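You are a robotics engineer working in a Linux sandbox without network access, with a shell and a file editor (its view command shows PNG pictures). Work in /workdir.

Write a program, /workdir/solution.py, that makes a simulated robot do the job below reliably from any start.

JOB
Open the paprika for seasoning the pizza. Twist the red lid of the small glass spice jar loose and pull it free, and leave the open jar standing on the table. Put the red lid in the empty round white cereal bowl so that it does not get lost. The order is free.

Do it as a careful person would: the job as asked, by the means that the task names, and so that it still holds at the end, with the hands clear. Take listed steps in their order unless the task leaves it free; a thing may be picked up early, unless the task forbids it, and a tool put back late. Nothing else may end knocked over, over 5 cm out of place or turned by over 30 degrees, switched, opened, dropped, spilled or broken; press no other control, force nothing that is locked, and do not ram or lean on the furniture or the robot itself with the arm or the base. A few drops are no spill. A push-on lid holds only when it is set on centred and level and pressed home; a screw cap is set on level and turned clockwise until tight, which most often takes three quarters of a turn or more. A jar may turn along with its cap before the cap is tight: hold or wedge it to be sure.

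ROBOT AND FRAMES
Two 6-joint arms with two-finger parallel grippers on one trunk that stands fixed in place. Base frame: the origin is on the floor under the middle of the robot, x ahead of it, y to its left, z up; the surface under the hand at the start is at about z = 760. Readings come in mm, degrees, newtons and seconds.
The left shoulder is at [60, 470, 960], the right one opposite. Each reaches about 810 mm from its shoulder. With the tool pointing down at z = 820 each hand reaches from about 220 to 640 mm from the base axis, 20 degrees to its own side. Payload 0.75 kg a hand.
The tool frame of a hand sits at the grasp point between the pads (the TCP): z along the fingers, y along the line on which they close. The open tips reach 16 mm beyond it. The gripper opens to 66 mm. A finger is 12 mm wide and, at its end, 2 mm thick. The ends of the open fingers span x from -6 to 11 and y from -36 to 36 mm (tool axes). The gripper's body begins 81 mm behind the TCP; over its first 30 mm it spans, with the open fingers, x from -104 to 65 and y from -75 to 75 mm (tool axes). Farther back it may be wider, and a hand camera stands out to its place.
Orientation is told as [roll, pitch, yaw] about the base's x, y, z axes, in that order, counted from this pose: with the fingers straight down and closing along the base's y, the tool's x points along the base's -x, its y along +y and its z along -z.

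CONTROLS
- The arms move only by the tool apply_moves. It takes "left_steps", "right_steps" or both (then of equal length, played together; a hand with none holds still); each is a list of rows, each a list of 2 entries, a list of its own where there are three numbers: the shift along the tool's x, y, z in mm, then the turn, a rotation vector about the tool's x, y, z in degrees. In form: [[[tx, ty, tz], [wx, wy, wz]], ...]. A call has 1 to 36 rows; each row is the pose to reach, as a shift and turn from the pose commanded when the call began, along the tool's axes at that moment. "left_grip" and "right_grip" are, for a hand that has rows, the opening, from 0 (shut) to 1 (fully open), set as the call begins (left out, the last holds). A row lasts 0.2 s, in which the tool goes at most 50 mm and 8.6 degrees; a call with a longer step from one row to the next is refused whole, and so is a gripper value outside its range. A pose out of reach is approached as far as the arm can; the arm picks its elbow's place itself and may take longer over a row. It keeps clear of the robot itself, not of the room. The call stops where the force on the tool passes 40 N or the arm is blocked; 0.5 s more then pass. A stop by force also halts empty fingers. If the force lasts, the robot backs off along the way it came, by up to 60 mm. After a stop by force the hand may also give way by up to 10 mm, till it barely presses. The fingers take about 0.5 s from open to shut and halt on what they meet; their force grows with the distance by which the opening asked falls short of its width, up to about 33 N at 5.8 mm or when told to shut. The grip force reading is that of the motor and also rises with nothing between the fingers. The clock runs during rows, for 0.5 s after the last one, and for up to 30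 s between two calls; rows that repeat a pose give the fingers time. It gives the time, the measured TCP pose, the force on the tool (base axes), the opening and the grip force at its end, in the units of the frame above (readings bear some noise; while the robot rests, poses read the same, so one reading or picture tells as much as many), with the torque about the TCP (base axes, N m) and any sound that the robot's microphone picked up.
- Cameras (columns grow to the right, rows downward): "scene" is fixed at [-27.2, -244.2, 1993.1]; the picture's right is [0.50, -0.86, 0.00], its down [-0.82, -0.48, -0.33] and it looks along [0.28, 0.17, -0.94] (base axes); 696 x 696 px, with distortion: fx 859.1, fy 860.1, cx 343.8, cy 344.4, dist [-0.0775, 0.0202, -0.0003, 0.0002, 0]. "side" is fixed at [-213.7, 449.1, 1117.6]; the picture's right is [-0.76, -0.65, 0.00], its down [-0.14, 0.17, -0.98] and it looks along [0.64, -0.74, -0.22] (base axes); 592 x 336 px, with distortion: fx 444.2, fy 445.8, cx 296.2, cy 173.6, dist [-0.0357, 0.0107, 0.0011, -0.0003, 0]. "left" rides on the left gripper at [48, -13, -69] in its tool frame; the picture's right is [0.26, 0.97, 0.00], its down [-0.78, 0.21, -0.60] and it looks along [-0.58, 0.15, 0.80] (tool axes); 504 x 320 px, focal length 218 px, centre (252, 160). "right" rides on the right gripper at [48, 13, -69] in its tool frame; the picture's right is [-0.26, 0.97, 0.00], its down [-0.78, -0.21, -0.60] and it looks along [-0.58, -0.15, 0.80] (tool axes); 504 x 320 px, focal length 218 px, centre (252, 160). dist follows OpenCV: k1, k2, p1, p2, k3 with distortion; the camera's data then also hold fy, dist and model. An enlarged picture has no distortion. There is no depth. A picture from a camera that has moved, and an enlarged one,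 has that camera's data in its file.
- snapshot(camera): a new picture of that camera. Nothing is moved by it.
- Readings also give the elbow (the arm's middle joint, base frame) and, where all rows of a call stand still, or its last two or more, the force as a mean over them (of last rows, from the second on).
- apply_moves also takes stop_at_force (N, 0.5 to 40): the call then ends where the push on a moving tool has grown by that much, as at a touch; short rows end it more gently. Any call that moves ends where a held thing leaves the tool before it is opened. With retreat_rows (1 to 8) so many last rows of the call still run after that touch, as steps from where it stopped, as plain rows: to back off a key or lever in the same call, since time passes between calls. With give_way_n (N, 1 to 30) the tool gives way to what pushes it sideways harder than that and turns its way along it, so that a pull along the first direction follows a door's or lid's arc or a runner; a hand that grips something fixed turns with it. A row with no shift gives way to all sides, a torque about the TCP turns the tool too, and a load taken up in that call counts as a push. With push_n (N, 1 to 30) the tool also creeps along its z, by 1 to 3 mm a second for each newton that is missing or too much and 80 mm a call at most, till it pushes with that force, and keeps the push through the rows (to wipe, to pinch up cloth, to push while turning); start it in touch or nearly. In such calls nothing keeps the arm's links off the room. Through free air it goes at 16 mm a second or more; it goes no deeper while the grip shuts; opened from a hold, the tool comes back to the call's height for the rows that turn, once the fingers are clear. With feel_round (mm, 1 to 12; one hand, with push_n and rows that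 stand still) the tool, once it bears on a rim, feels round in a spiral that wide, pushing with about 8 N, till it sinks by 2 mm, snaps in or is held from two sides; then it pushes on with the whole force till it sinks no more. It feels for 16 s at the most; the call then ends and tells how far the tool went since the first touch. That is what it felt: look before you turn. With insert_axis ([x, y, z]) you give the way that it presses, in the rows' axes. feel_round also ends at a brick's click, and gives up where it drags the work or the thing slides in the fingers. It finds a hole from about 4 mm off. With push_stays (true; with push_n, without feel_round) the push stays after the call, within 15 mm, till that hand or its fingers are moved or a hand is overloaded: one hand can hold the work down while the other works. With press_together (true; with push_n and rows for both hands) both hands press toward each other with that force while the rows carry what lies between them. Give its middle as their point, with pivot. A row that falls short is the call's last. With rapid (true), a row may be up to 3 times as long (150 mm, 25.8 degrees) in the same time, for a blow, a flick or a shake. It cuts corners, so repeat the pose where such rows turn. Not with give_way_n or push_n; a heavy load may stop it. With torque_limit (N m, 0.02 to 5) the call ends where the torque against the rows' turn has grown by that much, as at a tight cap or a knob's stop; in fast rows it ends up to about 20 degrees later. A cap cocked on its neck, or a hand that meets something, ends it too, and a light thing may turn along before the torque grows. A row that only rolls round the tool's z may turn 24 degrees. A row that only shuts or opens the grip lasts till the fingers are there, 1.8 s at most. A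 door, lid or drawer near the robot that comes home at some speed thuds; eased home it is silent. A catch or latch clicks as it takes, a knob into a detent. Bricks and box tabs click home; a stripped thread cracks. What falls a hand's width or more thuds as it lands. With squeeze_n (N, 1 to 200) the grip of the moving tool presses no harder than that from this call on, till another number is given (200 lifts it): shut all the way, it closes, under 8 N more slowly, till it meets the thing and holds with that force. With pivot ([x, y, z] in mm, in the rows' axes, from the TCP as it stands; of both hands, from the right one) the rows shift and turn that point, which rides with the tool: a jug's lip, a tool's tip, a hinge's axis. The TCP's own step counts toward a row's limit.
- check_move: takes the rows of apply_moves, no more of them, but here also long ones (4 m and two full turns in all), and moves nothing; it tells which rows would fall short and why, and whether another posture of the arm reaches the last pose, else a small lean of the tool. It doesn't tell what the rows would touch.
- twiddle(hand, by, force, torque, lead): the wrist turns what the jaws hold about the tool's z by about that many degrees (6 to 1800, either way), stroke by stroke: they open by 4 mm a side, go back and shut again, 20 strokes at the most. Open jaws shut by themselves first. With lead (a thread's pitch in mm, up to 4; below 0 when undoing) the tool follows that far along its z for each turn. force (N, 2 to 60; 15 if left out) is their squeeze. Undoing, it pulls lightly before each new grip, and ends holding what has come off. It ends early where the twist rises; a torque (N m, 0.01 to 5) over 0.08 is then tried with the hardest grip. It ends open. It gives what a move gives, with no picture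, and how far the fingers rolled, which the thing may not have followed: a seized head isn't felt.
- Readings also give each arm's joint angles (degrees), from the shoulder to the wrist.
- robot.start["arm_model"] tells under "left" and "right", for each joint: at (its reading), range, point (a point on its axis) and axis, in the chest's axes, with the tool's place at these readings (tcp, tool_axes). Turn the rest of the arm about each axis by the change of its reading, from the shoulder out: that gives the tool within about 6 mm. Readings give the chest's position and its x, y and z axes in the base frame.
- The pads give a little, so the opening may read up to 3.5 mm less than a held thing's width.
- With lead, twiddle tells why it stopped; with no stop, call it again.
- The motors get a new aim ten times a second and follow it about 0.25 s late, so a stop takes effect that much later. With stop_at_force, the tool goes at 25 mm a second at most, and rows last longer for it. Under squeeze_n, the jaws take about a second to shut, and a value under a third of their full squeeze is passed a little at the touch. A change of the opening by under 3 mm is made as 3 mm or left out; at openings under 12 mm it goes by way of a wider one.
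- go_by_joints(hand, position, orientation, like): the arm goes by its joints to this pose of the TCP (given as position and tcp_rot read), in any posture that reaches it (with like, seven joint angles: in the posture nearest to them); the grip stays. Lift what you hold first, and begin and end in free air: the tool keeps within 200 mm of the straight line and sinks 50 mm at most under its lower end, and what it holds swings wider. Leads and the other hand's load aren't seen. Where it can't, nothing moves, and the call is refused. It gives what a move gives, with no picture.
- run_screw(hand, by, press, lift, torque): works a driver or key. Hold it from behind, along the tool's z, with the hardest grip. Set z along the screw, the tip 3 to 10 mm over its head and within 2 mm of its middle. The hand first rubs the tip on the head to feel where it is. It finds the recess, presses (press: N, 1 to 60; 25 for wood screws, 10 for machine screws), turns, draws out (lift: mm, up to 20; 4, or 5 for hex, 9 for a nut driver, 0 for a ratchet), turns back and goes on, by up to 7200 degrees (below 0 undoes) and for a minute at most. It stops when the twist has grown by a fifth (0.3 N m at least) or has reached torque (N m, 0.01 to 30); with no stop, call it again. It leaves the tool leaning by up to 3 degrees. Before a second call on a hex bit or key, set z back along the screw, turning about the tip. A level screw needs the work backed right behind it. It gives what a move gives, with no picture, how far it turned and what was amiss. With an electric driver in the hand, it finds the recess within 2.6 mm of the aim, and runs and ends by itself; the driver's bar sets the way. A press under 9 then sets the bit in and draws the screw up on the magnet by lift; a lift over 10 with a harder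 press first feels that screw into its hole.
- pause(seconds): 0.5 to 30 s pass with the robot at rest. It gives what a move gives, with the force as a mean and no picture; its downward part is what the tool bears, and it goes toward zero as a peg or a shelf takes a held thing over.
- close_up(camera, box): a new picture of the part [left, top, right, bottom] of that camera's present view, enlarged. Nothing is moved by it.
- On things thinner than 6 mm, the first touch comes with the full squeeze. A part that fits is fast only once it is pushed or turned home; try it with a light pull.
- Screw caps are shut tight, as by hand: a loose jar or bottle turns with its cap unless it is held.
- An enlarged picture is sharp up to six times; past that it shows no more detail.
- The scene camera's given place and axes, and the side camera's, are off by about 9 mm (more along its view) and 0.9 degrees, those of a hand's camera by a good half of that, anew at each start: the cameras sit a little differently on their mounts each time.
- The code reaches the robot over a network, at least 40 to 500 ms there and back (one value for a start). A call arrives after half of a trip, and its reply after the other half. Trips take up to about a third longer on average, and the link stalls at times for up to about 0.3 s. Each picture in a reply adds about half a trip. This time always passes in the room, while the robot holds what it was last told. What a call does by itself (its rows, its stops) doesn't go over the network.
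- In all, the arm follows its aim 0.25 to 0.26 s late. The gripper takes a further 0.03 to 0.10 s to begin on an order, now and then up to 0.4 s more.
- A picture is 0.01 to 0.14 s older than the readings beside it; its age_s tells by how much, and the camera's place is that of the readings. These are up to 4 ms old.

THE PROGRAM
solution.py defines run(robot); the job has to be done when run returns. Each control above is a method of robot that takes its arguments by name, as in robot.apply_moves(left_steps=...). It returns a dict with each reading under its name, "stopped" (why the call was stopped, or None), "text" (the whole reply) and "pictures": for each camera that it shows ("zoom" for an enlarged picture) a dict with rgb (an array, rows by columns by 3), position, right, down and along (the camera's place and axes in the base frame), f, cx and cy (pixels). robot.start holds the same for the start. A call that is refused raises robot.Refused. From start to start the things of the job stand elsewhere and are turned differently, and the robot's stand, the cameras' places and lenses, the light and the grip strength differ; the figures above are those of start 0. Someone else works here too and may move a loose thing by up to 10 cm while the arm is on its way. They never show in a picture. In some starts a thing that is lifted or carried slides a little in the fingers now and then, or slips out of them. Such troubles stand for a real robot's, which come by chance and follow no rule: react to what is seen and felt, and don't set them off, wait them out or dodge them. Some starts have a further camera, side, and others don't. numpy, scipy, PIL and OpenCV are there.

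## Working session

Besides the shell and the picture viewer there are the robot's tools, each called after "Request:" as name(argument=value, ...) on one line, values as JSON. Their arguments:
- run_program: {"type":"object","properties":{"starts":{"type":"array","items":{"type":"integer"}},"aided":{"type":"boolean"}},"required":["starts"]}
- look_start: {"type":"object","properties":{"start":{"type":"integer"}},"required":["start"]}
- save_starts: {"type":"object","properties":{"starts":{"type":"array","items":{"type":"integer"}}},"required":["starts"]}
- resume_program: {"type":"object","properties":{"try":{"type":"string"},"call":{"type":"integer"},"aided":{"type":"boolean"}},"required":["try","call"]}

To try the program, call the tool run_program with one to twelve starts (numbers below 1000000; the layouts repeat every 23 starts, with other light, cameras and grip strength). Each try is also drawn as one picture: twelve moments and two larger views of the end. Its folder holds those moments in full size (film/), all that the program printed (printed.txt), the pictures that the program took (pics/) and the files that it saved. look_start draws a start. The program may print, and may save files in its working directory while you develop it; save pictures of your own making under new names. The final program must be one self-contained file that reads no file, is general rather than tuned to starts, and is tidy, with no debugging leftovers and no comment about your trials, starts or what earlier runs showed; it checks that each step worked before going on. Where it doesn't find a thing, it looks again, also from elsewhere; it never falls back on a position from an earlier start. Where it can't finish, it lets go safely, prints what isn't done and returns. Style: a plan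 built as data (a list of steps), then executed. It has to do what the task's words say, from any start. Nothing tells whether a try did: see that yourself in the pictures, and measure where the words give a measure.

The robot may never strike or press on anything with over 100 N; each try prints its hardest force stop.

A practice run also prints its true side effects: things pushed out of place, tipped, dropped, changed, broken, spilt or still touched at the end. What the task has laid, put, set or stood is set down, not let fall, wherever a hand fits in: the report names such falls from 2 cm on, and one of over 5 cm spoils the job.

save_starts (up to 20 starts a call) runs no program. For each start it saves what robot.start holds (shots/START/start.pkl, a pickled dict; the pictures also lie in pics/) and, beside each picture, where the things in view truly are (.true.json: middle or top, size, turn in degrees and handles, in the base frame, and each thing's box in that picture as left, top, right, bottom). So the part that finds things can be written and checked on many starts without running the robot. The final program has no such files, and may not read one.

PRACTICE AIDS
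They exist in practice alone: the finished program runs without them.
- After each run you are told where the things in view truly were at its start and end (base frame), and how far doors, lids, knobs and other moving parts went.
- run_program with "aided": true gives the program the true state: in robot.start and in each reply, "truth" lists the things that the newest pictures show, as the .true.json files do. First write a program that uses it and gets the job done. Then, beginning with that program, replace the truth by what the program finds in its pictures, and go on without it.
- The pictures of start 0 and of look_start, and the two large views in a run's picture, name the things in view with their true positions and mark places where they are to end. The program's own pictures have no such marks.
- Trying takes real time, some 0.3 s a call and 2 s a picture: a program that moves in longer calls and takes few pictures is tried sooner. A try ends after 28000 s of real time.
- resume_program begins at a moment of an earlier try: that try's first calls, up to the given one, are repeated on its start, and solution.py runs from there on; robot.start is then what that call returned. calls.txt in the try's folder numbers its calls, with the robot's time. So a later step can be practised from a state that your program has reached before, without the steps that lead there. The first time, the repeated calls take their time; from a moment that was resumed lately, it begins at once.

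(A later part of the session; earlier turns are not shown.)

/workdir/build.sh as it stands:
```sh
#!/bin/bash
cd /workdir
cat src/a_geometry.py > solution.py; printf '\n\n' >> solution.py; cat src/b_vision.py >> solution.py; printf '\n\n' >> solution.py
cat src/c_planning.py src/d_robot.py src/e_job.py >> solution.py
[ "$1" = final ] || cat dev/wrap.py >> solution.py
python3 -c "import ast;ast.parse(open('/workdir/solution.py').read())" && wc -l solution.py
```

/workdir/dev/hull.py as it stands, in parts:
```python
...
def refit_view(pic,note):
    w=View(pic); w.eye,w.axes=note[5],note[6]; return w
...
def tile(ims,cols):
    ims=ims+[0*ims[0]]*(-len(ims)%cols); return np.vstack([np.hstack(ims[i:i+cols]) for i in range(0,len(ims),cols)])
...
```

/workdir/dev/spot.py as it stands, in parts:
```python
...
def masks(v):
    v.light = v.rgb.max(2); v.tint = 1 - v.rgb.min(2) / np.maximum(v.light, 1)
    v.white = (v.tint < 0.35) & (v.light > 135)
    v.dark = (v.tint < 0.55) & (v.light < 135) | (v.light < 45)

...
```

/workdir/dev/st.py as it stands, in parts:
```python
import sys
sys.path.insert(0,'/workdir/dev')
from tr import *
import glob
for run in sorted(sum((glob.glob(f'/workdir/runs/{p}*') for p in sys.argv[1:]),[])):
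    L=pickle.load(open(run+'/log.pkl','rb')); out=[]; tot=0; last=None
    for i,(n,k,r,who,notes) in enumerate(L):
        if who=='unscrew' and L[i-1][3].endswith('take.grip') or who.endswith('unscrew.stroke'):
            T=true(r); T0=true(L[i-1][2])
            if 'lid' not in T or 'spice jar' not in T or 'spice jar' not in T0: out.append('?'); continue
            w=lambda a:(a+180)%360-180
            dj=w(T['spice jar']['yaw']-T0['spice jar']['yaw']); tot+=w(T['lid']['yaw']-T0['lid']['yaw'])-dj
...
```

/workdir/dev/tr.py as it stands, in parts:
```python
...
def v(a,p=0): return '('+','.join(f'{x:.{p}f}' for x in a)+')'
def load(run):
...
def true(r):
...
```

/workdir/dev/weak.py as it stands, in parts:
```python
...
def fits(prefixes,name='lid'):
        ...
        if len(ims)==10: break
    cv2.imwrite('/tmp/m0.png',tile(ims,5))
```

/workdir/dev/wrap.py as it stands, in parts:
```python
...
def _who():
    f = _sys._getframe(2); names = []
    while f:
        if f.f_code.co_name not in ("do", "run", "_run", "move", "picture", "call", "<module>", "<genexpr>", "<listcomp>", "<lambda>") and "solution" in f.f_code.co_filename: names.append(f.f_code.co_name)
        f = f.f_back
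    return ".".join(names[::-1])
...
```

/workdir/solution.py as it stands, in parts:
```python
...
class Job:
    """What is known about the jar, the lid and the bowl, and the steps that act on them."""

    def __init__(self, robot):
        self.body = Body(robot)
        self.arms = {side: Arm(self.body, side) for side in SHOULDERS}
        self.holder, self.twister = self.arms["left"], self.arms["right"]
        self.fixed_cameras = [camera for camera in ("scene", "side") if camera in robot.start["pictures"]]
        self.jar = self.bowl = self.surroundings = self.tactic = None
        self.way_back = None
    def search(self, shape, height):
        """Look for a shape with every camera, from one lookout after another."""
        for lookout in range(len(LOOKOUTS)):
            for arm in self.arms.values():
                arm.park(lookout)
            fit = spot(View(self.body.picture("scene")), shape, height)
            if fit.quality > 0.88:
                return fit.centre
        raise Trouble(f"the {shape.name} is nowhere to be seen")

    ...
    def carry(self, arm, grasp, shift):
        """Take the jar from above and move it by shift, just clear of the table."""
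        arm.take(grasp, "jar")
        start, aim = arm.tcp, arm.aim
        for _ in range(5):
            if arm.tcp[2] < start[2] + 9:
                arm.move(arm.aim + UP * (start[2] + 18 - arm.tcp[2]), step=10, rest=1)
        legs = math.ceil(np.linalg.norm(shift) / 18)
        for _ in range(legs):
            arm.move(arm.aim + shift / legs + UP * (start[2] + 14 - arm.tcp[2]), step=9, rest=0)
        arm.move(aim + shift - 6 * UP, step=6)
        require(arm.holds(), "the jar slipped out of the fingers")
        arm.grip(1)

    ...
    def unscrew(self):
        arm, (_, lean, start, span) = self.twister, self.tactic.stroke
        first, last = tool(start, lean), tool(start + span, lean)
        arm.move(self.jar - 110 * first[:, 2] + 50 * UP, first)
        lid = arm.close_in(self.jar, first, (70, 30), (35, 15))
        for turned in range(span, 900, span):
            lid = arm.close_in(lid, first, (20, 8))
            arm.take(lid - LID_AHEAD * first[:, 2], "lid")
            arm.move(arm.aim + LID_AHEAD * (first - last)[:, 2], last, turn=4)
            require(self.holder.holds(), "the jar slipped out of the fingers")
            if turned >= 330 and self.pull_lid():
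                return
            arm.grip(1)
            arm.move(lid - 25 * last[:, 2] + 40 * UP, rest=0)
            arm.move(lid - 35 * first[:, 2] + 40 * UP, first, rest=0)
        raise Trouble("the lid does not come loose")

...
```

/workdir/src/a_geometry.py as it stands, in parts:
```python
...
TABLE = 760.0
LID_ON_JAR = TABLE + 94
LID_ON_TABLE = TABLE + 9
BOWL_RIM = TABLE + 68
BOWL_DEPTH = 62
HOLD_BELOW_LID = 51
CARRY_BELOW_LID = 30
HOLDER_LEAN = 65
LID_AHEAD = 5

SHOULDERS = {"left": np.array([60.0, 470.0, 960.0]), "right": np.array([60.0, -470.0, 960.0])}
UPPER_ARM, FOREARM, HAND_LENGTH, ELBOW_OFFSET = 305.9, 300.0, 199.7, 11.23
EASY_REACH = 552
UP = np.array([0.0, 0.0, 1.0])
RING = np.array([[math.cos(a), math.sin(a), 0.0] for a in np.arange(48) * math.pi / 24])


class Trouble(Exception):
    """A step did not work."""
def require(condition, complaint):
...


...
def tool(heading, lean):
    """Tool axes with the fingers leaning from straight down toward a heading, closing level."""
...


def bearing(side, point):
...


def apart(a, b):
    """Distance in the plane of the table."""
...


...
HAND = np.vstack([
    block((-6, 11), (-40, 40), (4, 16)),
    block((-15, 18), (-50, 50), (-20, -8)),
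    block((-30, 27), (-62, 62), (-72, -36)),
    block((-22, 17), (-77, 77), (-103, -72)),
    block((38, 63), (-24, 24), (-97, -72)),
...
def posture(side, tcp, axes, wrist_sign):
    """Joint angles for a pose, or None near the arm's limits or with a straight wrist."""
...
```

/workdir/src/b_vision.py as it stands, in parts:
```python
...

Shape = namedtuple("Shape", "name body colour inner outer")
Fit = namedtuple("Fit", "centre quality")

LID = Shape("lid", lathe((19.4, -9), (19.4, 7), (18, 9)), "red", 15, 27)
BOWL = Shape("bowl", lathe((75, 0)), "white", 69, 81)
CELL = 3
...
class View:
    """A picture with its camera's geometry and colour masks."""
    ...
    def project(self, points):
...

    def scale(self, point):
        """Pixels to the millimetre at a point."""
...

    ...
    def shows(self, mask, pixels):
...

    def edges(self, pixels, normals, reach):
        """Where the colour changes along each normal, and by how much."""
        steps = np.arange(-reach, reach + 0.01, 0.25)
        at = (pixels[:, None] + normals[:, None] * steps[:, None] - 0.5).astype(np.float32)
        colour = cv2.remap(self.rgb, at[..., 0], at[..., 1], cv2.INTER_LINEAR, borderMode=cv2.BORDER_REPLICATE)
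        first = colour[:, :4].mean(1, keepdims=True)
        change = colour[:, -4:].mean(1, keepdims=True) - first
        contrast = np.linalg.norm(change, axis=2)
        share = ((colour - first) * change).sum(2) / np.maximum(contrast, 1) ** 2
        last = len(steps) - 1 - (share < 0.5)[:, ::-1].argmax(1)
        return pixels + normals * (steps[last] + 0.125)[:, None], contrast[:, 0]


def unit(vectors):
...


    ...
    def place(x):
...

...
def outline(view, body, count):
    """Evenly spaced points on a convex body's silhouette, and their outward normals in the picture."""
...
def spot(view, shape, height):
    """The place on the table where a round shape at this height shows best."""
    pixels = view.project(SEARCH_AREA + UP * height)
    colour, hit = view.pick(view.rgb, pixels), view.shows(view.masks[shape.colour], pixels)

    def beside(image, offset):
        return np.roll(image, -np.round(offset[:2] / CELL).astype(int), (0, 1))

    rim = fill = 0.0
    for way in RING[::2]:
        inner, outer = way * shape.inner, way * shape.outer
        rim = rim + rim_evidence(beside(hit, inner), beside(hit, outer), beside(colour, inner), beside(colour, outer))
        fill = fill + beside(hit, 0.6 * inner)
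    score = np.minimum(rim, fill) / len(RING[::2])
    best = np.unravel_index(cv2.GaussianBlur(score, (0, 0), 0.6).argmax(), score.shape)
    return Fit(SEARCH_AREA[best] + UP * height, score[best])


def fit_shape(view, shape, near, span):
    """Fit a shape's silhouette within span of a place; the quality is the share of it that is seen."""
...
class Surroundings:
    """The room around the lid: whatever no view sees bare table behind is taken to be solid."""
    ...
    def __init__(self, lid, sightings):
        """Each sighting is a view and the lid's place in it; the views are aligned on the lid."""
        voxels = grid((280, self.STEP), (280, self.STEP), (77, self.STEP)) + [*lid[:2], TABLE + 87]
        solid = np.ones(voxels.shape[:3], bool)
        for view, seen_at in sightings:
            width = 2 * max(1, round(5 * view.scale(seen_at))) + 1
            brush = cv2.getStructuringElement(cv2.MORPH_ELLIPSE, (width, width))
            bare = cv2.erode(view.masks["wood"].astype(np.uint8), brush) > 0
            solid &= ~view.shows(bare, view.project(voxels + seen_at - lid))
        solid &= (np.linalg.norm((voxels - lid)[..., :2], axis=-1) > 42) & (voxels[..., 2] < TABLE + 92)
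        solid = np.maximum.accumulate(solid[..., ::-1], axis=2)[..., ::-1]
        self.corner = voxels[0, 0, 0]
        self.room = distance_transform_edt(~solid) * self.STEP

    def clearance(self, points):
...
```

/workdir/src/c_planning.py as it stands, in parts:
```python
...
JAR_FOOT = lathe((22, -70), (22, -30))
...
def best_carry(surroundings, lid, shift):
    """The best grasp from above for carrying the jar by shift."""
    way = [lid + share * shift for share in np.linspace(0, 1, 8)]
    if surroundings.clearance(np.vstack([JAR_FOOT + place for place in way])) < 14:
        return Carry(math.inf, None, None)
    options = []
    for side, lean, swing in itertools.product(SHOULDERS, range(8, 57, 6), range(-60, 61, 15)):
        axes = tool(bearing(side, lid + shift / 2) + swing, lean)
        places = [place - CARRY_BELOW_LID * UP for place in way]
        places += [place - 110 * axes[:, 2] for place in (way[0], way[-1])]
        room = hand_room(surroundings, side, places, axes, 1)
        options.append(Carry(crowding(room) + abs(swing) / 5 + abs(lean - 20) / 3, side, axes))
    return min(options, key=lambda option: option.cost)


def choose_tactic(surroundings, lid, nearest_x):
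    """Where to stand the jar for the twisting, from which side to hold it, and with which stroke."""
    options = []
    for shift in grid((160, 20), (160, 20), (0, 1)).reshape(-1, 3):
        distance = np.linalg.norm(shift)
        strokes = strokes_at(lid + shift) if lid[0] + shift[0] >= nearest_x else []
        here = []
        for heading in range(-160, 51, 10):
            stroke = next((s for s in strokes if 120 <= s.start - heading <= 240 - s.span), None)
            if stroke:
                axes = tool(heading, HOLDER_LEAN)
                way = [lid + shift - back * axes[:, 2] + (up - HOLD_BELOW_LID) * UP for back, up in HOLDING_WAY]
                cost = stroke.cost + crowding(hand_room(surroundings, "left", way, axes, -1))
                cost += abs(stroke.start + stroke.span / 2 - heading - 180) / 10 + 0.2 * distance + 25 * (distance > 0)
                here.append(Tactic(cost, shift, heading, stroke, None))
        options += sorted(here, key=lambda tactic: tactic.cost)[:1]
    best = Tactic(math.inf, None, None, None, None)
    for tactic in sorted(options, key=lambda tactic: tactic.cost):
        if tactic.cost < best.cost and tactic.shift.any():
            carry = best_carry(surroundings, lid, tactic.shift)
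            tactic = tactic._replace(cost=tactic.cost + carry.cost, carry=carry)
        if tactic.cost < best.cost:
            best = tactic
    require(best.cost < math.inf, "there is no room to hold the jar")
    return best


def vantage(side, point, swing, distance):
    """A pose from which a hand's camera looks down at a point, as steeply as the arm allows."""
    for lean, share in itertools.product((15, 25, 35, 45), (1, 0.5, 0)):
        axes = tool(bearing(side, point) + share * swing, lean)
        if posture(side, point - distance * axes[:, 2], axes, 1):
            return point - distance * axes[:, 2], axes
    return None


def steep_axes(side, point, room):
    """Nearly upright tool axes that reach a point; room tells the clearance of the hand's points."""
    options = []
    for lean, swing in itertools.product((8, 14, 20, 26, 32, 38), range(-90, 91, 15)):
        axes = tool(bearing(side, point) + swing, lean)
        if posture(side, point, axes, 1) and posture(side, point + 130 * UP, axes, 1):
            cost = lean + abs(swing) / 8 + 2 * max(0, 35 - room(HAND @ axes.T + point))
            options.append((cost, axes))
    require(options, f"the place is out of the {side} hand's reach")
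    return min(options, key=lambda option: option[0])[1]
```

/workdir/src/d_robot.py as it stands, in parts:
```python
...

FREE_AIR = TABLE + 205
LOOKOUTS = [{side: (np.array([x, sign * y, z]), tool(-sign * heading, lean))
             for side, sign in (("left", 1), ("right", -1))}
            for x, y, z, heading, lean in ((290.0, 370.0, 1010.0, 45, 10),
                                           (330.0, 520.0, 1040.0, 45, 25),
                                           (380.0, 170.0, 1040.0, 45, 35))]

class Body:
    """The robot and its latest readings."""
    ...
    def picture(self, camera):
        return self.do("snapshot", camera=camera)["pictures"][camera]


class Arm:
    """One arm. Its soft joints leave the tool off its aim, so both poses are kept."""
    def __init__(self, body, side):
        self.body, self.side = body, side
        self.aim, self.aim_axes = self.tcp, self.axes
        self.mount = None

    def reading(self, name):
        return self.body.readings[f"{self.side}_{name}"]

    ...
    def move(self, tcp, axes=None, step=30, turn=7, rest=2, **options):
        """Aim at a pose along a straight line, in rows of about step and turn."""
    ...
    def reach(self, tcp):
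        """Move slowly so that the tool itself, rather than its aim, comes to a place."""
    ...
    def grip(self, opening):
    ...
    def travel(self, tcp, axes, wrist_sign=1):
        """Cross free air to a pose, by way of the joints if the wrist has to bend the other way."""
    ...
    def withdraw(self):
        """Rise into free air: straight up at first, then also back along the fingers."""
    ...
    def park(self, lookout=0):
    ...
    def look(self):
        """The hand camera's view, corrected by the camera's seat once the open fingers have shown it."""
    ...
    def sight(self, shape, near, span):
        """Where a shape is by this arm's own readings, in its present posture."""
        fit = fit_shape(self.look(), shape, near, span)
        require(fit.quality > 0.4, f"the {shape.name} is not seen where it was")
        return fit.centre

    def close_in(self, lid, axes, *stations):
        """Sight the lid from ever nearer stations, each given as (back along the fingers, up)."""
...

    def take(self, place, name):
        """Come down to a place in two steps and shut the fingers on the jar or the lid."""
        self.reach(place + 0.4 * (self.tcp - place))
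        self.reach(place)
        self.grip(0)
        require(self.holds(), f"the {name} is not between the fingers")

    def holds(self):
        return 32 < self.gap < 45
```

```bash
cd /workdir; python3 - <<'E'
s=open('src/a_geometry.py').read()
s=s.replace("BOWL_DEPTH = 62\n","BOWL_DEPTH = 60\n").replace("LID_AHEAD = 5\n","LID_AHEAD = 5\nFIRST_PULL_AFTER = 230\nMOST_STROKES = 16\nATTEMPTS = 6\n")
s=s.replace("UP = np.array([0.0, 0.0, 1.0])\n","UP = np.array([0.0, 0.0, 1.0])\nLEVEL = 1 - UP\n")
open('src/a_geometry.py','w').write(s)

s=open('src/b_vision.py').read()
s=s.replace('''Shape = namedtuple("Shape", "name body colour inner outer")
Fit = namedtuple("Fit", "centre quality")
''','''Shape = namedtuple("Shape", "name body colour inner outer enough")
Fit = namedtuple("Fit", "centre quality")
Sighting = namedtuple("Sighting", "view centre")
''').replace('"red", 15, 27)','"red", 15, 27, 0.55)').replace('"white", 69, 81)','"white", 69, 81, 0.35)')
s=s.replace('''    def edges(self, pixels, normals, reach):''','''    def sees_past(self, points, near):
        """Which of the points near a place have a patch of bare table behind them."""
        width = 2 * max(1, round(5 * self.scale(near))) + 1
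        brush = cv2.getStructuringElement(cv2.MORPH_ELLIPSE, (width, width))
        return self.shows(cv2.erode(self.masks["wood"].astype(np.uint8), brush) > 0, self.project(points))

    def edges(self, pixels, normals, reach):''')
s=s.replace('''            width = 2 * max(1, round(5 * view.scale(seen_at))) + 1
            brush = cv2.getStructuringElement(cv2.MORPH_ELLIPSE, (width, width))
            bare = cv2.erode(view.masks["wood"].astype(np.uint8), brush) > 0
            solid &= ~view.shows(bare, view.project(voxels + seen_at - lid))
''','''            solid &= ~view.sees_past(voxels + seen_at - lid, seen_at)
''')
s=s.replace('''        """Each sighting is a view and the lid's place in it; the views are aligned on the lid."""
''','''        """The views are aligned on the place where each of them sees the lid."""
''')
open('src/b_vision.py','w').write(s)

s=open('src/c_planning.py').read()
old=s[s.index("def vantage"):s.index("def steep_axes")]
new='''def vantage(side, point, swing, back):
    """A pose from which a hand's camera looks at a point from back before it, as steeply as the arm allows."""
    for lean, share in itertools.product((3, 12, 21, 30, 39, 48), (1, 0.5, 0)):
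        axes = tool(bearing(side, point) + share * swing, lean)
        tcp = point - (back + 2 * lean) * unit(axes[:, 2] * LEVEL) + (max(160, FREE_AIR + 20 - point[2]) - lean) * UP
        if posture(side, tcp, axes, 1):
            return tcp, axes
    return None


'''
s=s.replace(old,new)
s=s.replace("    return min(options, key=lambda option: option.cost)\n","    return min(options, key=lambda option: option.cost)\n")
open('src/c_planning.py','w').write(s)
s=open('src/a_geometry.py').read()
s=s.replace("BOWL_DEPTH = 60\n","BOWL_DEPTH = 60\nFREE_AIR = TABLE + 205\n")
open('src/a_geometry.py','w').write(s)

s=open('src/d_robot.py').read()
s=s.replace("FREE_AIR = TABLE + 205\n","")
s=s.replace("""                                           (330.0, 520.0, 1040.0, 45, 25),
                                           (380.0, 170.0, 1040.0, 45, 35))]""","""                                           (290.0, 130.0, 1070.0, 10, 5),
                                           (330.0, 540.0, 1040.0, 45, 25))]""")
s=s.replace("        self.mount = None\n\n    def reading","        self.mount = None\n        self.taken_at = None\n\n    def reading")
s=s.replace('require(fit.quality > 0.4, f"the','require(fit.quality > shape.enough, f"the')
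old=s[s.index("    def take("):]
new='''    def take(self, place, name):
        """Come down to a place in two steps and shut the fingers on the jar or the lid."""
        self.reach(place + 0.4 * (self.tcp - place))
        self.reach(place)
        self.taken_at = self.aim[2]
        self.grip(0)
        self.check_hold(name)

    def holds(self):
        return 32 < self.gap < 45

    def check_hold(self, name):
        require(self.holds(), f"the {name} is not between the fingers")

    def release(self):
        """Open the fingers, with whatever they hold back at the height at which it was taken."""
        if self.holds() and self.aim[2] > self.taken_at + 1:
            self.move(self.aim + (self.taken_at - 6 - self.aim[2]) * UP, step=6)
        self.grip(1)

    def lay_down(self, floor):
        """Lower the lid in short steps until it meets a floor, and let go of it."""
        self.reach(floor + 75 * UP)
        self.reach(floor + 32 * UP)
        for _ in range(6):
            height = self.tcp[2]
            self.move(self.aim - 5 * UP)
            if self.tcp[2] > height - 2.5:
                break
        self.check_hold("lid")
        self.grip(0.8)
        self.move(self.aim + 90 * UP, step=12, rest=0)
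        self.grip(1)


'''
s=s.replace(old,new)
open('src/d_robot.py','w').write(s)
E
cat > src/e_job.py <<'E'
# ---------------------------------------------------------------- the job

Step = namedtuple("Step", "goal action")
SURVEY = {"right": ((0, 150), (0, 65)), "left": ((55, 65), (0, 150), (-55, 65))}


class Job:
    """What is known about the jar, the lid and the bowl, and the steps that act on them."""

    def __init__(self, robot):
        self.body = Body(robot)
        self.arms = {side: Arm(self.body, side) for side in SHOULDERS}
        self.holder, self.twister = self.arms["left"], self.arms["right"]
        self.fixed_cameras = [camera for camera in ("scene", "side") if camera in robot.start["pictures"]]
        self.lid_is = "on the jar"
        self.lid_hand = None
        self.turned = 0
        self.lid = self.jar = self.bowl = self.home = self.regrasp = self.surroundings = self.tactic = None

    # ---- looking

    def search(self, shape, height):
        """Look for a shape from one lookout after another; a weak find needs a second camera's support."""
        for lookout in range(len(LOOKOUTS)):
            finds = []
            for arm in self.arms.values():
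                arm.park(lookout)
            for camera in self.fixed_cameras + list(self.arms):
                view = self.arms[camera].look() if camera in self.arms else View(self.body.picture(camera))
                fit = spot(view, shape, height)
                if fit.quality > 0.88 and camera in self.fixed_cameras:
                    return Sighting(view, fit.centre)
                if fit.quality > 0.75:
                    for earlier in finds:
                        if apart(earlier.centre, fit.centre) < 40:
                            return earlier
                    finds.append(Sighting(view, fit.centre))
        raise Trouble(f"the {shape.name} is nowhere to be seen")

    def survey(self, height):
        """Look at the lid from several sides to learn where there is room; false if it is not at this height."""
        first = self.search(LID, height)
        sightings, lid = [first], first.centre
        for side, stations in SURVEY.items():
            arm = self.arms[side]
            if arm.mount is None:
                arm.look()
            for swing, back in stations:
                pose = vantage(side, lid, swing, back)
                if pose:
                    arm.move(*pose)
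                    view = arm.look()
                    fit = fit_shape(view, LID, lid, 55)
                    if fit.quality > LID.enough:
                        sightings.append(Sighting(view, fit.centre))
                        lid = np.append(np.mean([seen.centre[:2] for seen in sightings[1:]], 0), height)
            arm.park()
        require(apart(self.search(LID, height).centre, first.centre) < 10, "the lid was moved meanwhile")
        self.lid, self.surroundings = lid, Surroundings(lid, sightings)
        return len(sightings) > 2

    def look_around(self):
        """Find the bowl, and find out where the lid is."""
        self.bowl = self.search(BOWL, BOWL_RIM).centre
        if self.lid_hand:
            return
        if self.turned and apart(self.search(LID, LID_ON_TABLE).centre, self.bowl) < 60:
            self.lid_is = "in the bowl"
        elif self.turned and self.survey(LID_ON_TABLE):
            self.lid_is = "on the table"
        else:
            require(self.survey(LID_ON_JAR), "the hands' cameras do not find the lid")
            self.lid_is, self.jar = "on the jar", self.lid
            self.tactic = choose_tactic(self.surroundings, self.jar, self.nearest_x())

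    def nearest_x(self):
        """How near to the robot the table is known to reach."""
        return min(self.jar[0] - 15, self.bowl[0] - 40)

    def jar_is_away(self):
        return self.home is not None and apart(self.jar, self.home) > 15

    @staticmethod
    def check_standing(arm, top):
        points = top - np.arange(0, 80, 8)[:, None] * UP
        require(arm.look().sees_past(points, top).mean() < 0.35, "the jar is not seen standing in its place")

    # ---- moving the jar

    def carry(self, arm, top, shift):
        """Take the jar from above and move it by shift, just clear of the table."""
        arm.take(top - CARRY_BELOW_LID * UP, "jar")
        height = arm.tcp[2]
        if self.home is None:
            self.home = self.jar
        for _ in range(5):
            if arm.tcp[2] < height + 9:
                arm.move(arm.aim + (height + 18 - arm.tcp[2]) * UP, step=10, rest=1)
        legs = math.ceil(np.linalg.norm(shift) / 18)
        for _ in range(legs):
            arm.check_hold("jar")
            arm.move(arm.aim + shift / legs + (height + 14 - arm.tcp[2]) * UP, step=9, rest=0)
            self.jar = self.jar + shift / legs
        arm.release()
        arm.withdraw()

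    def sight_from_above(self, carry):
        arm = self.arms[carry.side]
        arm.move(self.jar - 160 * carry.axes[:, 2], carry.axes)
        return arm, arm.close_in(self.jar, carry.axes, (100, 0), (40, 0))

    def fetch_jar(self):
        self.carry(*self.sight_from_above(self.tactic.carry), self.tactic.shift)

    def note_regrasp(self):
        """The open jar is hard to see, so the grasp for taking it back is measured while the lid is on."""
        if self.jar_is_away():
            carry = self.tactic.carry or best_carry(self.surroundings, self.jar, self.home - self.jar)
            require(carry.cost < math.inf, "the jar's way back is not free")
            self.regrasp = carry, self.sight_from_above(carry)[1] - self.jar
        for arm in self.arms.values():
            arm.park()

    def return_jar(self):
        if self.jar_is_away():
            carry, offset = self.regrasp
            arm, top = self.arms[carry.side], self.jar + offset
            for back in (160, 100, 40):
                arm.move(top - back * carry.axes[:, 2], carry.axes, step=20)
                if back == 100:
                    self.check_standing(arm, top)
            self.carry(arm, top, self.home - self.jar)
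            arm.park()

    def check_jar(self):
        for side, arm in self.arms.items():
            pose = vantage(side, self.jar, 0, 100)
            if pose:
                arm.move(*pose)
                self.check_standing(arm, self.jar)
                return arm.park()
        raise Trouble("the jar cannot be seen from nearby")

    # ---- opening the jar

    def hold_jar(self):
        arm, axes = self.holder, tool(self.tactic.heading, HOLDER_LEAN)
        ahead = axes[:, 2]
        arm.travel(self.jar - 130 * ahead + 59 * UP, axes, -1)
        lid = arm.close_in(self.jar, axes, (130, 0), (60, -5))
        arm.reach(lid - 30 * ahead - 34 * UP)
        lid = arm.sight(LID, lid, 12)
        arm.take(lid - HOLD_BELOW_LID * UP - 2 * ahead, "jar")

    def unscrew(self):
        """Turn the lid in strokes, with a new grip for each, until it lifts off."""
        arm, stroke = self.twister, self.tactic.stroke
        first, last = tool(stroke.start, stroke.lean), tool(stroke.start + stroke.span, stroke.lean)
        arm.move(self.jar - 120 * first[:, 2] + 35 * UP, first)
        lid = arm.close_in(self.jar, first, (80, 15), (40, 10))
        upright = None
        for _ in range(MOST_STROKES):
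            lid = arm.close_in(lid, first, (20, 8))
            upright = lid if upright is None else upright
            arm.take(lid - LID_AHEAD * first[:, 2], "lid")
            self.turned += stroke.span
            arm.move(arm.aim + LID_AHEAD * (first - last)[:, 2] + (upright - lid) * LEVEL, last, turn=4)
            self.holder.check_hold("jar")
            if self.turned >= FIRST_PULL_AFTER and self.pull_lid():
                return
            arm.release()
            arm.move(lid - 25 * last[:, 2] + 40 * UP, rest=0)
            arm.move(lid - 35 * first[:, 2] + 40 * UP, first, rest=0)
        raise Trouble("the lid does not come loose")

    def pull_lid(self):
        """Lift the lid by stages; false as soon as the jar comes along."""
        arm = self.twister
        aim, lid_height, jar_height = arm.aim, arm.tcp[2], self.holder.tcp[2]
        for lift in (20, 32, 44, 56, 70):
            arm.move(aim + lift * UP, step=6)
            arm.check_hold("lid")
            if self.holder.tcp[2] > jar_height + 2.5:
                break
            if arm.tcp[2] > lid_height + 18:
                self.lid_is, self.lid_hand = "in hand", arm
                return True
        arm.move(aim, step=6)
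        return False

    def release_jar(self):
        self.holder.release()
        self.holder.park()

    # ---- placing the lid

    def pick_up_lid(self):
        grasp = self.lid + 10 * UP
        arm = self.twister if np.linalg.norm(self.lid - SHOULDERS["right"]) < 640 else self.holder
        axes = steep_axes(arm.side, grasp, self.surroundings.clearance)
        arm.move(self.lid - 210 * axes[:, 2], axes)
        lid = arm.close_in(self.lid, axes, (120, 0), (55, 0))
        arm.take(lid + 10 * UP, "lid")
        self.lid_is, self.lid_hand = "in hand", arm

    def lay_lid(self):
        arm = self.lid_hand
        other = self.holder if arm is self.twister else self.twister
        in_the_way = cKDTree(np.vstack([HAND @ other.axes.T + other.tcp, JAR_FOOT + self.jar + 40 * UP]))
        axes = steep_axes(arm.side, self.bowl + (24 - BOWL_DEPTH) * UP, lambda hand: in_the_way.query(hand)[0].min())
        back = -60 * unit(axes[:, 2] * LEVEL)
        arm.move(arm.aim + max(self.bowl[2] + 125 - arm.aim[2], 0) * UP, step=15, rest=0)
        arm.move(self.bowl + back + 135 * UP, axes, step=20, rest=0)
        bowl = self.bowl
        for height, span in ((110, 45), (85, 15)):
            arm.move(bowl + back + height * UP, step=20)
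            arm.check_hold("lid")
            bowl = arm.sight(BOWL, bowl, span)
        floor = bowl - BOWL_DEPTH * UP
        arm.lay_down(floor)
        self.lid_is, self.lid_hand = "let go", None
        arm.move(bowl + 0.5 * back + 85 * UP)
        require(apart(arm.sight(LID, floor + 9 * UP, 35), bowl) < 50, "the lid is not in the bowl")
        self.lid_is = "in the bowl"
        arm.park()

    def put_lid_aside(self):
        """Lay a lid that cannot go into the bowl on the freest patch of table beside the jar."""
        arm = self.lid_hand
        places = [place for place in self.jar * LEVEL + 110 * RING + TABLE * UP if place[0] > self.nearest_x()]
        floor = max(places, key=lambda place: self.surroundings.clearance(place[None])
                    - 0.1 * apart(place, SHOULDERS[arm.side]))
        arm.move(floor + 200 * UP, steep_axes(arm.side, floor + 20 * UP, self.surroundings.clearance))
        arm.move(floor + 130 * UP)
        arm.lay_down(floor)
        self.lid_is, self.lid_hand = "on the table", None

    def let_go(self):
        """Release the jar and clear both hands; a lid that is in hand stays there."""
        if self.lid_hand and not self.lid_hand.holds():
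            self.lid_is, self.lid_hand = "dropped", None
        for arm in (self.twister, self.holder):
            if arm is not self.lid_hand:
                attempt(arm.release)
            if not attempt(arm.park):
                attempt(arm.park)


def build_plan(job):
    """The steps that are left to do, from where things now are."""
    plan = []
    if job.lid_is == "on the jar":
        if job.tactic.carry:
            plan.append(Step("stand the jar where both hands can work on it", job.fetch_jar))
        plan += [Step("note how to take the jar back", job.note_regrasp),
                 Step("hold the jar", job.hold_jar),
                 Step("twist the lid loose and pull it free", job.unscrew)]
    if job.lid_is == "on the table":
        plan.append(Step("pick up the lid", job.pick_up_lid))
    if job.lid_is != "in the bowl":
        plan.append(Step("lay the lid in the bowl", job.lay_lid))
    return plan + [Step("let go of the jar", job.release_jar),
                   Step("put the jar back in its place", job.return_jar),
                   Step("check that the open jar stands", job.check_jar)]


def attempt(action):
    try:
        action()
    except Trouble as trouble:
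        print(f"Trouble: {trouble}.")
        return False
    return True


def run(robot):
    job = Job(robot)
    plan = [Step("open the jar and lay its lid in the bowl", None)]
    for _ in range(ATTEMPTS):
        if attempt(job.look_around):
            plan = build_plan(job)
            while plan and attempt(plan[0].action):
                plan.pop(0)
            if not plan:
                print("Done: the open jar stands on the table and its lid lies in the bowl.")
                return
        job.let_go()
    if job.lid_hand:
        attempt(job.put_lid_aside)
        job.let_go()
    print("Not done:", "; ".join(step.goal for step in plan) + ".")
E
./build.sh; sed -i 's/who==.unscrew. and L\[i-1\]\[3\].endswith(.take.grip.)/who.endswith("unscrew") and L[i-1][3].endswith("unscrew.take.grip")/' dev/st.py; sed -i 's/"do", "run", "_run",/"do", "run", "_run", "attempt",/' dev/wrap.py; ./build.sh
```

```text
919 solution.py
919 solution.py
```

Request:
run_program(starts=[0,3,6,7,17,22], aided=true)

```text
start 0: the program ran to its end; ended at 564 s after 314 calls; force stops 0; side effects: none; picture: runs/012_start0/film.png
truly, at the start (base frame, mm): spice jar middle [364.0, 38.0, 810.0], turned -125.0 degrees; lid middle [364.0, 38.0, 854.0], turned -125.0 degrees; small bowl middle [334.0, -140.0, 794.0], turned 64.0 degrees; mozzarella piece middle [584.0, -19.0, 795.0], turned -87.0 degrees; salt shaker middle [420.0, 270.0, 804.0], turned -90.0 degrees; mozzarella piece middle [582.0, 6.0, 794.0], turned -80.0 degrees; mozzarella piece middle [614.0, -42.0, 805.0], turned -89.0 degrees; mozzarella piece middle [597.0, -35.0, 784.0], turned -98.0 degrees; mozzarella piece middle [621.0, -13.0, 801.0], turned -56.0 degrees;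 mozzarella piece middle [603.0, 8.0, 791.0], turned -92.0 degrees; mozzarella piece middle [638.0, -48.0, 798.0], turned -91.0 degrees; mozzarella piece middle [625.0, -39.0, 785.0], turned -95.0 degrees; mozzarella piece middle [599.0, 36.0, 790.0], turned -100.0 degrees; mozzarella piece middle [613.0, 15.0, 778.0], turned -104.0 degrees; square bowl middle [634.0, 15.0, 804.0], turned -90.0 degrees; mozzarella piece middle [649.0, -32.0, 780.0], turned -87.0 degrees
truly, at the end (base frame, mm): spice jar middle [368.0, 36.0, 810.0], turned -124.0 degrees; lid middle [339.0, -146.0, 777.0], turned 95.0 degrees; small bowl middle [337.0, -143.0, 794.0], turned 64.0 degrees; salt shaker middle [420.0, 270.0, 804.0], turned -90.0 degrees; pastry brush middle [520.0, 580.0, 766.0], turned -85.0 degrees; wooden spoon middle [600.0, 550.0, 768.0], turned -94.0 degrees; flowered plate middle [636.0, 218.0, 769.0], turned -90.0 degrees
Trouble: the lid is not seen where it was.
Trouble: the lid is not seen where it was.
Trouble: the robot refused go_by_joints: it found no way there; nothing moved.
Trouble: the lid is not seen where it was.
Trouble: the lid is not seen where it was.
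Done: the open jar stands on the table and its lid lies in the bowl.

start 3: the program ran to its end; ended at 357 s after 284 calls; force stops 0; side effects: none; picture: runs/012_start3/film.png
truly, at the start (base frame, mm): spice jar middle [499.0, 116.0, 810.0], turned 46.0 degrees; lid middle [499.0, 116.0, 854.0], turned 46.0 degrees; small bowl middle [408.0, -110.0, 794.0], turned -126.0 degrees; mozzarella piece middle [582.0, -94.0, 794.0], turned -80.0 degrees; mozzarella piece middle [584.0, -119.0, 795.0], turned -87.0 degrees; salt shaker middle [420.0, 170.0, 804.0], turned -90.0 degrees; mozzarella crumb middle [577.0, -70.0, 772.0], turned -82.0 degrees; mozzarella piece middle [614.0, -142.0, 805.0], turned -89.0 degrees; mozzarella piece middle [597.0, -135.0, 784.0], turned -98.0 degrees; mozzarella piece middle [603.0, -92.0, 791.0], turned -92.0 degrees; mozzarella piece middle [597.0, -111.0, 778.0], turned -88.0 degrees; mozzarella piece middle [621.0, -113.0, 801.0], turned -56.0 degrees; mozzarella piece middle [599.0, -64.0, 790.0], turned -100.0 degrees; mozzarella piece middle [613.0, -85.0, 778.0], turned -104.0 degrees; mozzarella piece middle [625.0, -139.0, 785.0], turned -95.0 degrees; square bowl middle [634.0, -85.0, 804.0], turned -90.0 degrees
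truly, at the end (base frame, mm): spice jar middle [366.0, 12.0, 810.0], turned 47.0 degrees; lid middle [366.0, 12.0, 854.0], turned 47.0 degrees; small bowl middle [341.0, -104.0, 794.0], turned -128.0 degrees; salt shaker middle [420.0, 170.0, 804.0], turned -90.0 degrees; pastry brush middle [520.0, 480.0, 766.0], turned -85.0 degrees; wooden spoon middle [600.0, 450.0, 768.0], turned -94.0 degrees; mozzarella piece middle [584.0, -119.0, 795.0], turned -87.0 degrees; mozzarella piece middle [614.0, -142.0, 805.0], turned -89.0 degrees; mozzarella piece middle [597.0, -135.0, 784.0], turned -98.0 degrees
Trouble: the lid is not seen where it was.
Trouble: the lid is not seen where it was.
Trouble: the jar's way back is not free.
Trouble: the jar's way back is not free.
Trouble: the jar's way back is not free.
Trouble: the jar's way back is not free.
Not done: note how to take the jar back; hold the jar; twist the lid loose and pull it free; lay the lid in the bowl; let go of the jar; put the jar back in its place; check that the open jar stands.

start 6: the program ran to its end; ended at 367 s after 263 calls; force stops 0; side effects: none; picture: runs/012_start6/film.png
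truly, at the start (base frame, mm): spice jar middle [490.0, 134.0, 810.0], turned 88.0 degrees; lid middle [490.0, 134.0, 854.0], turned 88.0 degrees; small bowl middle [350.0, -36.0, 794.0], turned 20.0 degrees; salt shaker middle [420.0, 220.0, 804.0], turned -90.0 degrees; mozzarella piece middle [584.0, -69.0, 795.0], turned -87.0 degrees; mozzarella piece middle [582.0, -44.0, 794.0], turned -80.0 degrees; mozzarella piece middle [614.0, -92.0, 805.0], turned -89.0 degrees; mozzarella piece middle [597.0, -85.0, 784.0], turned -98.0 degrees; mozzarella crumb middle [577.0, -20.0, 772.0], turned -82.0 degrees; mozzarella piece middle [603.0, -42.0, 791.0], turned -92.0 degrees; mozzarella piece middle [597.0, -61.0, 778.0], turned -88.0 degrees; mozzarella piece middle [621.0, -63.0, 801.0], turned -56.0 degrees; mozzarella piece middle [599.0, -14.0, 790.0], turned -100.0 degrees; mozzarella piece middle [625.0, -89.0, 785.0], turned -95.0 degrees; mozzarella piece middle [613.0, -35.0, 778.0], turned -104.0 degrees; mozzarella piece middle [638.0, -98.0, 798.0], turned -91.0 degrees
truly, at the end (base frame, mm): spice jar middle [313.0, 92.0, 810.0], turned 87.0 degrees; lid middle [313.0, 92.0, 854.0], turned 87.0 degrees; small bowl middle [350.0, -36.0, 794.0], turned 20.0 degrees; salt shaker middle [420.0, 220.0, 804.0], turned -90.0 degrees; wooden spoon middle [600.0, 500.0, 768.0], turned -94.0 degrees
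Trouble: the lid is not seen where it was.
Trouble: the robot refused go_by_joints: it found no way there; nothing moved.
Trouble: the jar's way back is not free.
Trouble: the jar's way back is not free.
Trouble: the jar's way back is not free.
Trouble: the jar's way back is not free.
Not done: note how to take the jar back; hold the jar; twist the lid loose and pull it free; lay the lid in the bowl; let go of the jar; put the jar back in its place; check that the open jar stands.

start 7: the program ran to its end; ended at 601 s after 356 calls; force stops 0; side effects: none; picture: runs/012_start7/film.png
truly, at the start (base frame, mm): spice jar middle [441.0, 136.0, 810.0], turned 102.0 degrees; lid middle [441.0, 136.0, 854.0], turned 102.0 degrees; small bowl middle [383.0, -55.0, 794.0], turned 136.0 degrees; salt shaker middle [420.0, 370.0, 804.0], turned -90.0 degrees; mozzarella piece middle [582.0, 106.0, 794.0], turned -80.0 degrees; mozzarella crumb middle [577.0, 130.0, 772.0], turned -82.0 degrees; mozzarella piece middle [584.0, 81.0, 795.0], turned -87.0 degrees; mozzarella piece middle [599.0, 136.0, 790.0], turned -100.0 degrees; mozzarella piece middle [603.0, 108.0, 791.0], turned -92.0 degrees; mozzarella piece middle [621.0, 87.0, 801.0], turned -56.0 degrees; mozzarella piece middle [597.0, 89.0, 778.0], turned -88.0 degrees; mozzarella piece middle [614.0, 58.0, 805.0], turned -89.0 degrees; square bowl middle [634.0, 115.0, 804.0], turned -90.0 degrees; mozzarella piece middle [613.0, 115.0, 778.0], turned -104.0 degrees; mozzarella piece middle [597.0, 65.0, 784.0], turned -98.0 degrees; mozzarella crumb middle [639.0, 176.0, 773.0], turned -75.0 degrees
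truly, at the end (base frame, mm): spice jar middle [345.0, 57.0, 810.0], turned 103.0 degrees; lid middle [345.0, 57.0, 854.0], turned 103.0 degrees; small bowl middle [320.0, -93.0, 794.0], turned 137.0 degrees; salt shaker middle [420.0, 370.0, 804.0], turned -90.0 degrees; pizza pan middle [390.0, -630.0, 769.0], turned -90.0 degrees; flowered plate middle [636.0, 318.0, 769.0], turned -90.0 degrees; mozzarella crumb middle [577.0, 130.0, 772.0], turned -82.0 degrees; pastry brush middle [520.0, 680.0, 766.0], turned -85.0 degrees; mozzarella piece middle [582.0, 106.0, 794.0], turned -80.0 degrees; mozzarella piece middle [599.0, 136.0, 790.0], turned -100.0 degrees
truly, parts that move: oven power switch turns from 0 (shut) to 90 (open) degrees: 0 at the start, 0 to 0 on the way, 0 at the end
Trouble: the lid is not seen where it was.
Trouble: the lid is not seen where it was.
Trouble: the lid is not seen where it was.
Trouble: the lid is not seen where it was.
Trouble: the lid is not seen where it was.
Trouble: the lid is not seen where it was.
Not done: hold the jar; twist the lid loose and pull it free; lay the lid in the bowl; let go of the jar; put the jar back in its place; check that the open jar stands.

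start 17: the program ran to its end; ended at 485 s after 344 calls; force stops 0; side effects: none; picture: runs/012_start17/film.png
truly, at the start (base frame, mm): spice jar middle [488.0, -35.0, 810.0], turned 133.0 degrees; lid middle [488.0, -35.0, 854.0], turned 133.0 degrees; small bowl middle [352.0, -45.0, 794.0], turned 79.0 degrees; salt shaker middle [470.0, 270.0, 804.0], turned -90.0 degrees; mozzarella piece middle [634.0, -19.0, 795.0], turned -87.0 degrees; mozzarella piece middle [632.0, 5.0, 794.0], turned -80.0 degrees; mozzarella piece middle [664.0, -42.0, 805.0], turned -89.0 degrees; mozzarella piece middle [647.0, -35.0, 784.0], turned -98.0 degrees; mozzarella piece middle [647.0, -11.0, 778.0], turned -88.0 degrees; mozzarella piece middle [671.0, -13.0, 801.0], turned -56.0 degrees; mozzarella piece middle [653.0, 8.0, 791.0], turned -92.0 degrees
truly, at the end (base frame, mm): spice jar middle [452.0, 45.0, 810.0], turned 134.0 degrees; lid middle [452.0, 45.0, 854.0], turned 134.0 degrees; small bowl middle [368.0, -108.0, 794.0], turned 86.0 degrees; salt shaker middle [470.0, 270.0, 804.0], turned -90.0 degrees; pastry brush middle [570.0, 580.0, 766.0], turned -85.0 degrees
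Trouble: the lid is not seen where it was.
Trouble: the lid is not seen where it was.
Trouble: the lid is not seen where it was.
Trouble: the lid is not seen where it was.
Trouble: the lid is not seen where it was.
Trouble: the lid is not seen where it was.
Not done: hold the jar; twist the lid loose and pull it free; lay the lid in the bowl; let go of the jar; put the jar back in its place; check that the open jar stands.

start 22: the program ran to its end; ended at 664 s after 384 calls; force stops 0; side effects: none; picture: runs/012_start22/film.png
truly, at the start (base frame, mm): spice jar middle [487.0, 172.0, 810.0], turned -149.0 degrees; lid middle [487.0, 172.0, 854.0], turned -149.0 degrees; small bowl middle [353.0, -31.0, 794.0], turned -132.0 degrees; mozzarella piece middle [582.0, -45.0, 794.0], turned -80.0 degrees; mozzarella piece middle [584.0, -69.0, 795.0], turned -87.0 degrees; mozzarella piece middle [603.0, -42.0, 791.0], turned -92.0 degrees; mozzarella piece middle [614.0, -92.0, 805.0], turned -89.0 degrees; mozzarella piece middle [599.0, -15.0, 790.0], turned -100.0 degrees; mozzarella piece middle [597.0, -85.0, 784.0], turned -98.0 degrees; mozzarella piece middle [621.0, -63.0, 801.0], turned -56.0 degrees; salt shaker middle [420.0, 220.0, 804.0], turned -90.0 degrees; mozzarella piece middle [613.0, -35.0, 778.0], turned -104.0 degrees; square bowl middle [634.0, -35.0, 804.0], turned -90.0 degrees; mozzarella piece middle [628.0, -63.0, 786.0], turned -84.0 degrees; mozzarella piece middle [638.0, -98.0, 798.0], turned -91.0 degrees; mozzarella piece middle [645.0, -49.0, 774.0], turned -90.0 degrees
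truly, at the end (base frame, mm): spice jar middle [469.0, 34.0, 810.0], turned -148.0 degrees; lid middle [469.0, 34.0, 854.0], turned -148.0 degrees; small bowl middle [345.0, -87.0, 794.0], turned -129.0 degrees; salt shaker middle [420.0, 220.0, 804.0], turned -90.0 degrees; pastry brush middle [520.0, 530.0, 766.0], turned -85.0 degrees; wooden spoon middle [600.0, 500.0, 768.0], turned -94.0 degrees
Trouble: the lid is not seen where it was.
Trouble: the lid is not seen where it was.
Trouble: the lid is not seen where it was.
Trouble: the lid is not seen where it was.
Trouble: the lid is not seen where it was.
Trouble: the lid is not seen where it was.
Not done: hold the jar; twist the lid loose and pull it free; lay the lid in the bowl; let go of the jar; put the jar back in its place; check that the open jar stands.
```

```bash
cd /workdir; python3 dev/sm.py 012; python3 dev/st.py 012
```

```text
012_start0 [c1 sh(0,0) h-80 st(38, 60, 60) ] [c1 sh(0,0) h-80 st(38, 60, 60) ] [c2 sh(0,0) h-70 st(38, 60, 60) ] [c2 sh(0,0) h-70 st(38, 60, 60) ] [c1 sh(0,0) h-80 st(38, 60, 60) ] strokes 5 tilt 1 F 33 l:hold_0.42 b:lay_l0.52
012_start3 [c213 sh(-100,-80) h-50 st(38, 70, 40) left]  jar(-97,-79,0)@37-59:note_regrasp [c60 sh(-40,-20) h-60 st(38, 60, 60) left]  jar(-36,-25,0)@117-133:note_regrasp bowl(-67,6,0)@117-133:note_regrasp [c72 sh(0,0) h-90 st(38, 60, 60) ] [c72 sh(0,0) h-90 st(38, 60, 60) ] [c72 sh(0,0) h-90 st(38, 60, 60) ] [c72 sh(0,0) h-90 st(38, 60, 60) ] strokes 0 tilt 0 F 25 l:hold_0.46
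012_start6 [c236 sh(-160,-20) h-80 st(45, 40, 60) left]  jar(-157,-20,0)@37-60:note_regrasp [c57 sh(-20,-20) h-80 st(38, 50, 60) left]  jar(-20,-22,0)@116-131:note_regrasp [c46 sh(0,0) h-80 st(38, 50, 60) ] [c46 sh(0,0) h-80 st(38, 50, 60) ] [c46 sh(0,0) h-80 st(38, 50, 60) ] [c46 sh(0,0) h-80 st(38, 50, 60) ] strokes 0 tilt 0 F 23 l:look_0.00 l:hold_0.54
012_start7 [c55 sh(-100,-80) h-80 st(38, 60, 60) left]  jar(-96,-79,0)@37-58:note_regrasp bowl(-63,-38,0)@69-72:hold_jar [c0 sh(0,0) h-90 st(38, 60, 60) ] [c0 sh(0,0) h-90 st(38, 60, 60) ] [c0 sh(0,0) h-90 st(38, 60, 60) ] [c0 sh(0,0) h-90 st(38, 60, 60) ] [c0 sh(0,0) h-90 st(38, 60, 60) ] strokes 0 tilt 0 F 23 l:look_0.00 l:hold_0.27
012_start17 [c205 sh(-40,80) h-110 st(45, 30, 60) right]  jar(-36,80,0)@37-56:note_regrasp bowl(16,-63,0)@67-70:hold_jar [c28 sh(0,0) h-70 st(45, 50, 40) ] [c28 sh(0,0) h-70 st(45, 50, 40) ] [c28 sh(0,0) h-70 st(45, 50, 40) ] [c28 sh(0,0) h-70 st(45, 50, 40) ] [c28 sh(0,0) h-70 st(45, 50, 40) ] strokes 0 tilt 0 F 25 l:hold_0.00
012_start22 [c205 sh(-20,-140) h-80 st(45, 40, 40) left]  jar(-18,-138,0)@41-62:note_regrasp [c105 sh(0,0) h-90 st(45, 30, 50) ] bowl(-8,-56,0)@117-120:note_regrasp [c83 sh(0,0) h-80 st(45, 40, 40) ] [c83 sh(0,0) h-80 st(45, 40, 40) ] [c83 sh(0,0) h-80 st(45, 40, 40) ] [c83 sh(0,0) h-80 st(45, 40, 40) ] strokes 0 tilt 0 F 22 l:hold_0.00
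012_start0 58:z1 j0 t0 g41 | 116:z2 j0 t1 g41 | 175:z3 j0 t1 g41 | 233:z3 j0 t1 g41 | 292:z4 j0 t1 g41
012_start17 
012_start22 
012_start3 
012_start6 
012_start7 
```

```bash
cd /workdir; cat > dev/mv.py <<'E'
import sys,glob
sys.path.insert(0,'/workdir/dev')
from tr import *
for run in sorted(glob.glob(f'/workdir/runs/{sys.argv[1]}*')):
    L=pickle.load(open(run+'/log.pkl','rb')); last=None; pose=None
    for i,(n,k,r,who,notes) in enumerate(L):
        T=true(r)
        if 'small bowl' in T:
            c=np.array(T['small bowl']['centre'])
            if last is not None and np.linalg.norm(c-last[1])>8:
                print(run[-11:],last[0],'->',i,n,who,v(last[1]),v(c),'t',r.get('time'))
                for j in range(last[0]-1,i+1):
                    q=L[j][2]
                    if 'left_position' in q: print('    ',j,L[j][0],L[j][3],q['time'],'L',v(q['left_position']),'R',v(q['right_position']),v(q['left_ft_force']),q.get('sound'))
            last=(i,c)
E
python3 dev/mv.py 012 | cut -c1-190; python3 - <<'E'
exec(open("/workdir/dev/weak.py").read().split("if __na"+"me__")[0])
F=[f for f in fits(['012']) if f[3]=='hold_jar' and f[5][2]==12]; seen=set(); ims=[]
for q,run,i,who,pic,f,T in F:
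    if run in seen: continue
    seen.add(run); w=refit_view(pic,f); im=pic['rgb'][...,::-1].copy()
    for p in w.project(outline(w,LID.body+f[3],24)[0]): cv2.circle(im,tuple(p.astype(int).tolist()),1,(0,255,0),-1)
    cv2.putText(im,f'{run} {q:.2f}',(2,14),0,.5,(255,255,0),1); ims.append(im)
cv2.imwrite('/tmp/m0.png',tile(ims,3))
E
```

```text
012_start17 67 -> 68 apply_moves hold_jar.close_in (352,-45,794) (368,-108,794) t 97.1
     66 pause hold_jar.close_in.sight.look 94.8 L (494,155,905) R (291,-369,1008) (1,0,4) None
     68 apply_moves hold_jar.close_in 97.1 L (459,89,857) R (291,-369,1008) (4,0,5) None
012_start22 117 -> 118 apply_moves note_regrasp.sight_from_above.close_in (353,-31,794) (345,-87,794) t 203.6
     116 pause note_regrasp.sight_from_above.close_in.sight.look 201.1 L (428,38,939) R (289,-371,1009) (-1,2,4) None
     118 apply_moves note_regrasp.sight_from_above.close_in 203.6 L (454,37,885) R (289,-371,1009) (-12,16,1) None
/012_start3 117 -> 118 apply_moves fetch_jar.carry.take.reach (408,-110,794) (341,-104,794) t 152.0
     116 pause fetch_jar.sight_from_above.close_in.sight.look 150.0 L (397,49,885) R (291,-369,1009) (2,-2,6) None
     118 apply_moves fetch_jar.carry.take.reach 152.0 L (398,43,843) R (291,-369,1009) (-8,10,4) None
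/012_start7 69 -> 70 apply_moves hold_jar.close_in (383,-55,794) (332,-85,794) t 117.4
     68 pause hold_jar.close_in.sight.look 114.7 L (325,170,909) R (289,-369,1010) (1,-1,6) None
     70 apply_moves hold_jar.close_in 117.4 L (317,100,877) R (288,-369,1010) (-6,8,4) None
/012_start7 70 -> 71 pause hold_jar.close_in.sight.look (332,-85,794) (320,-93,794) t 118.8
     70 apply_moves hold_jar.close_in 117.4 L (317,100,877) R (288,-369,1010) (-6,8,4) None
     71 pause hold_jar.close_in.sight.look 118.8 L (317,99,877) R (288,-369,1010) (-6,7,5) None
```

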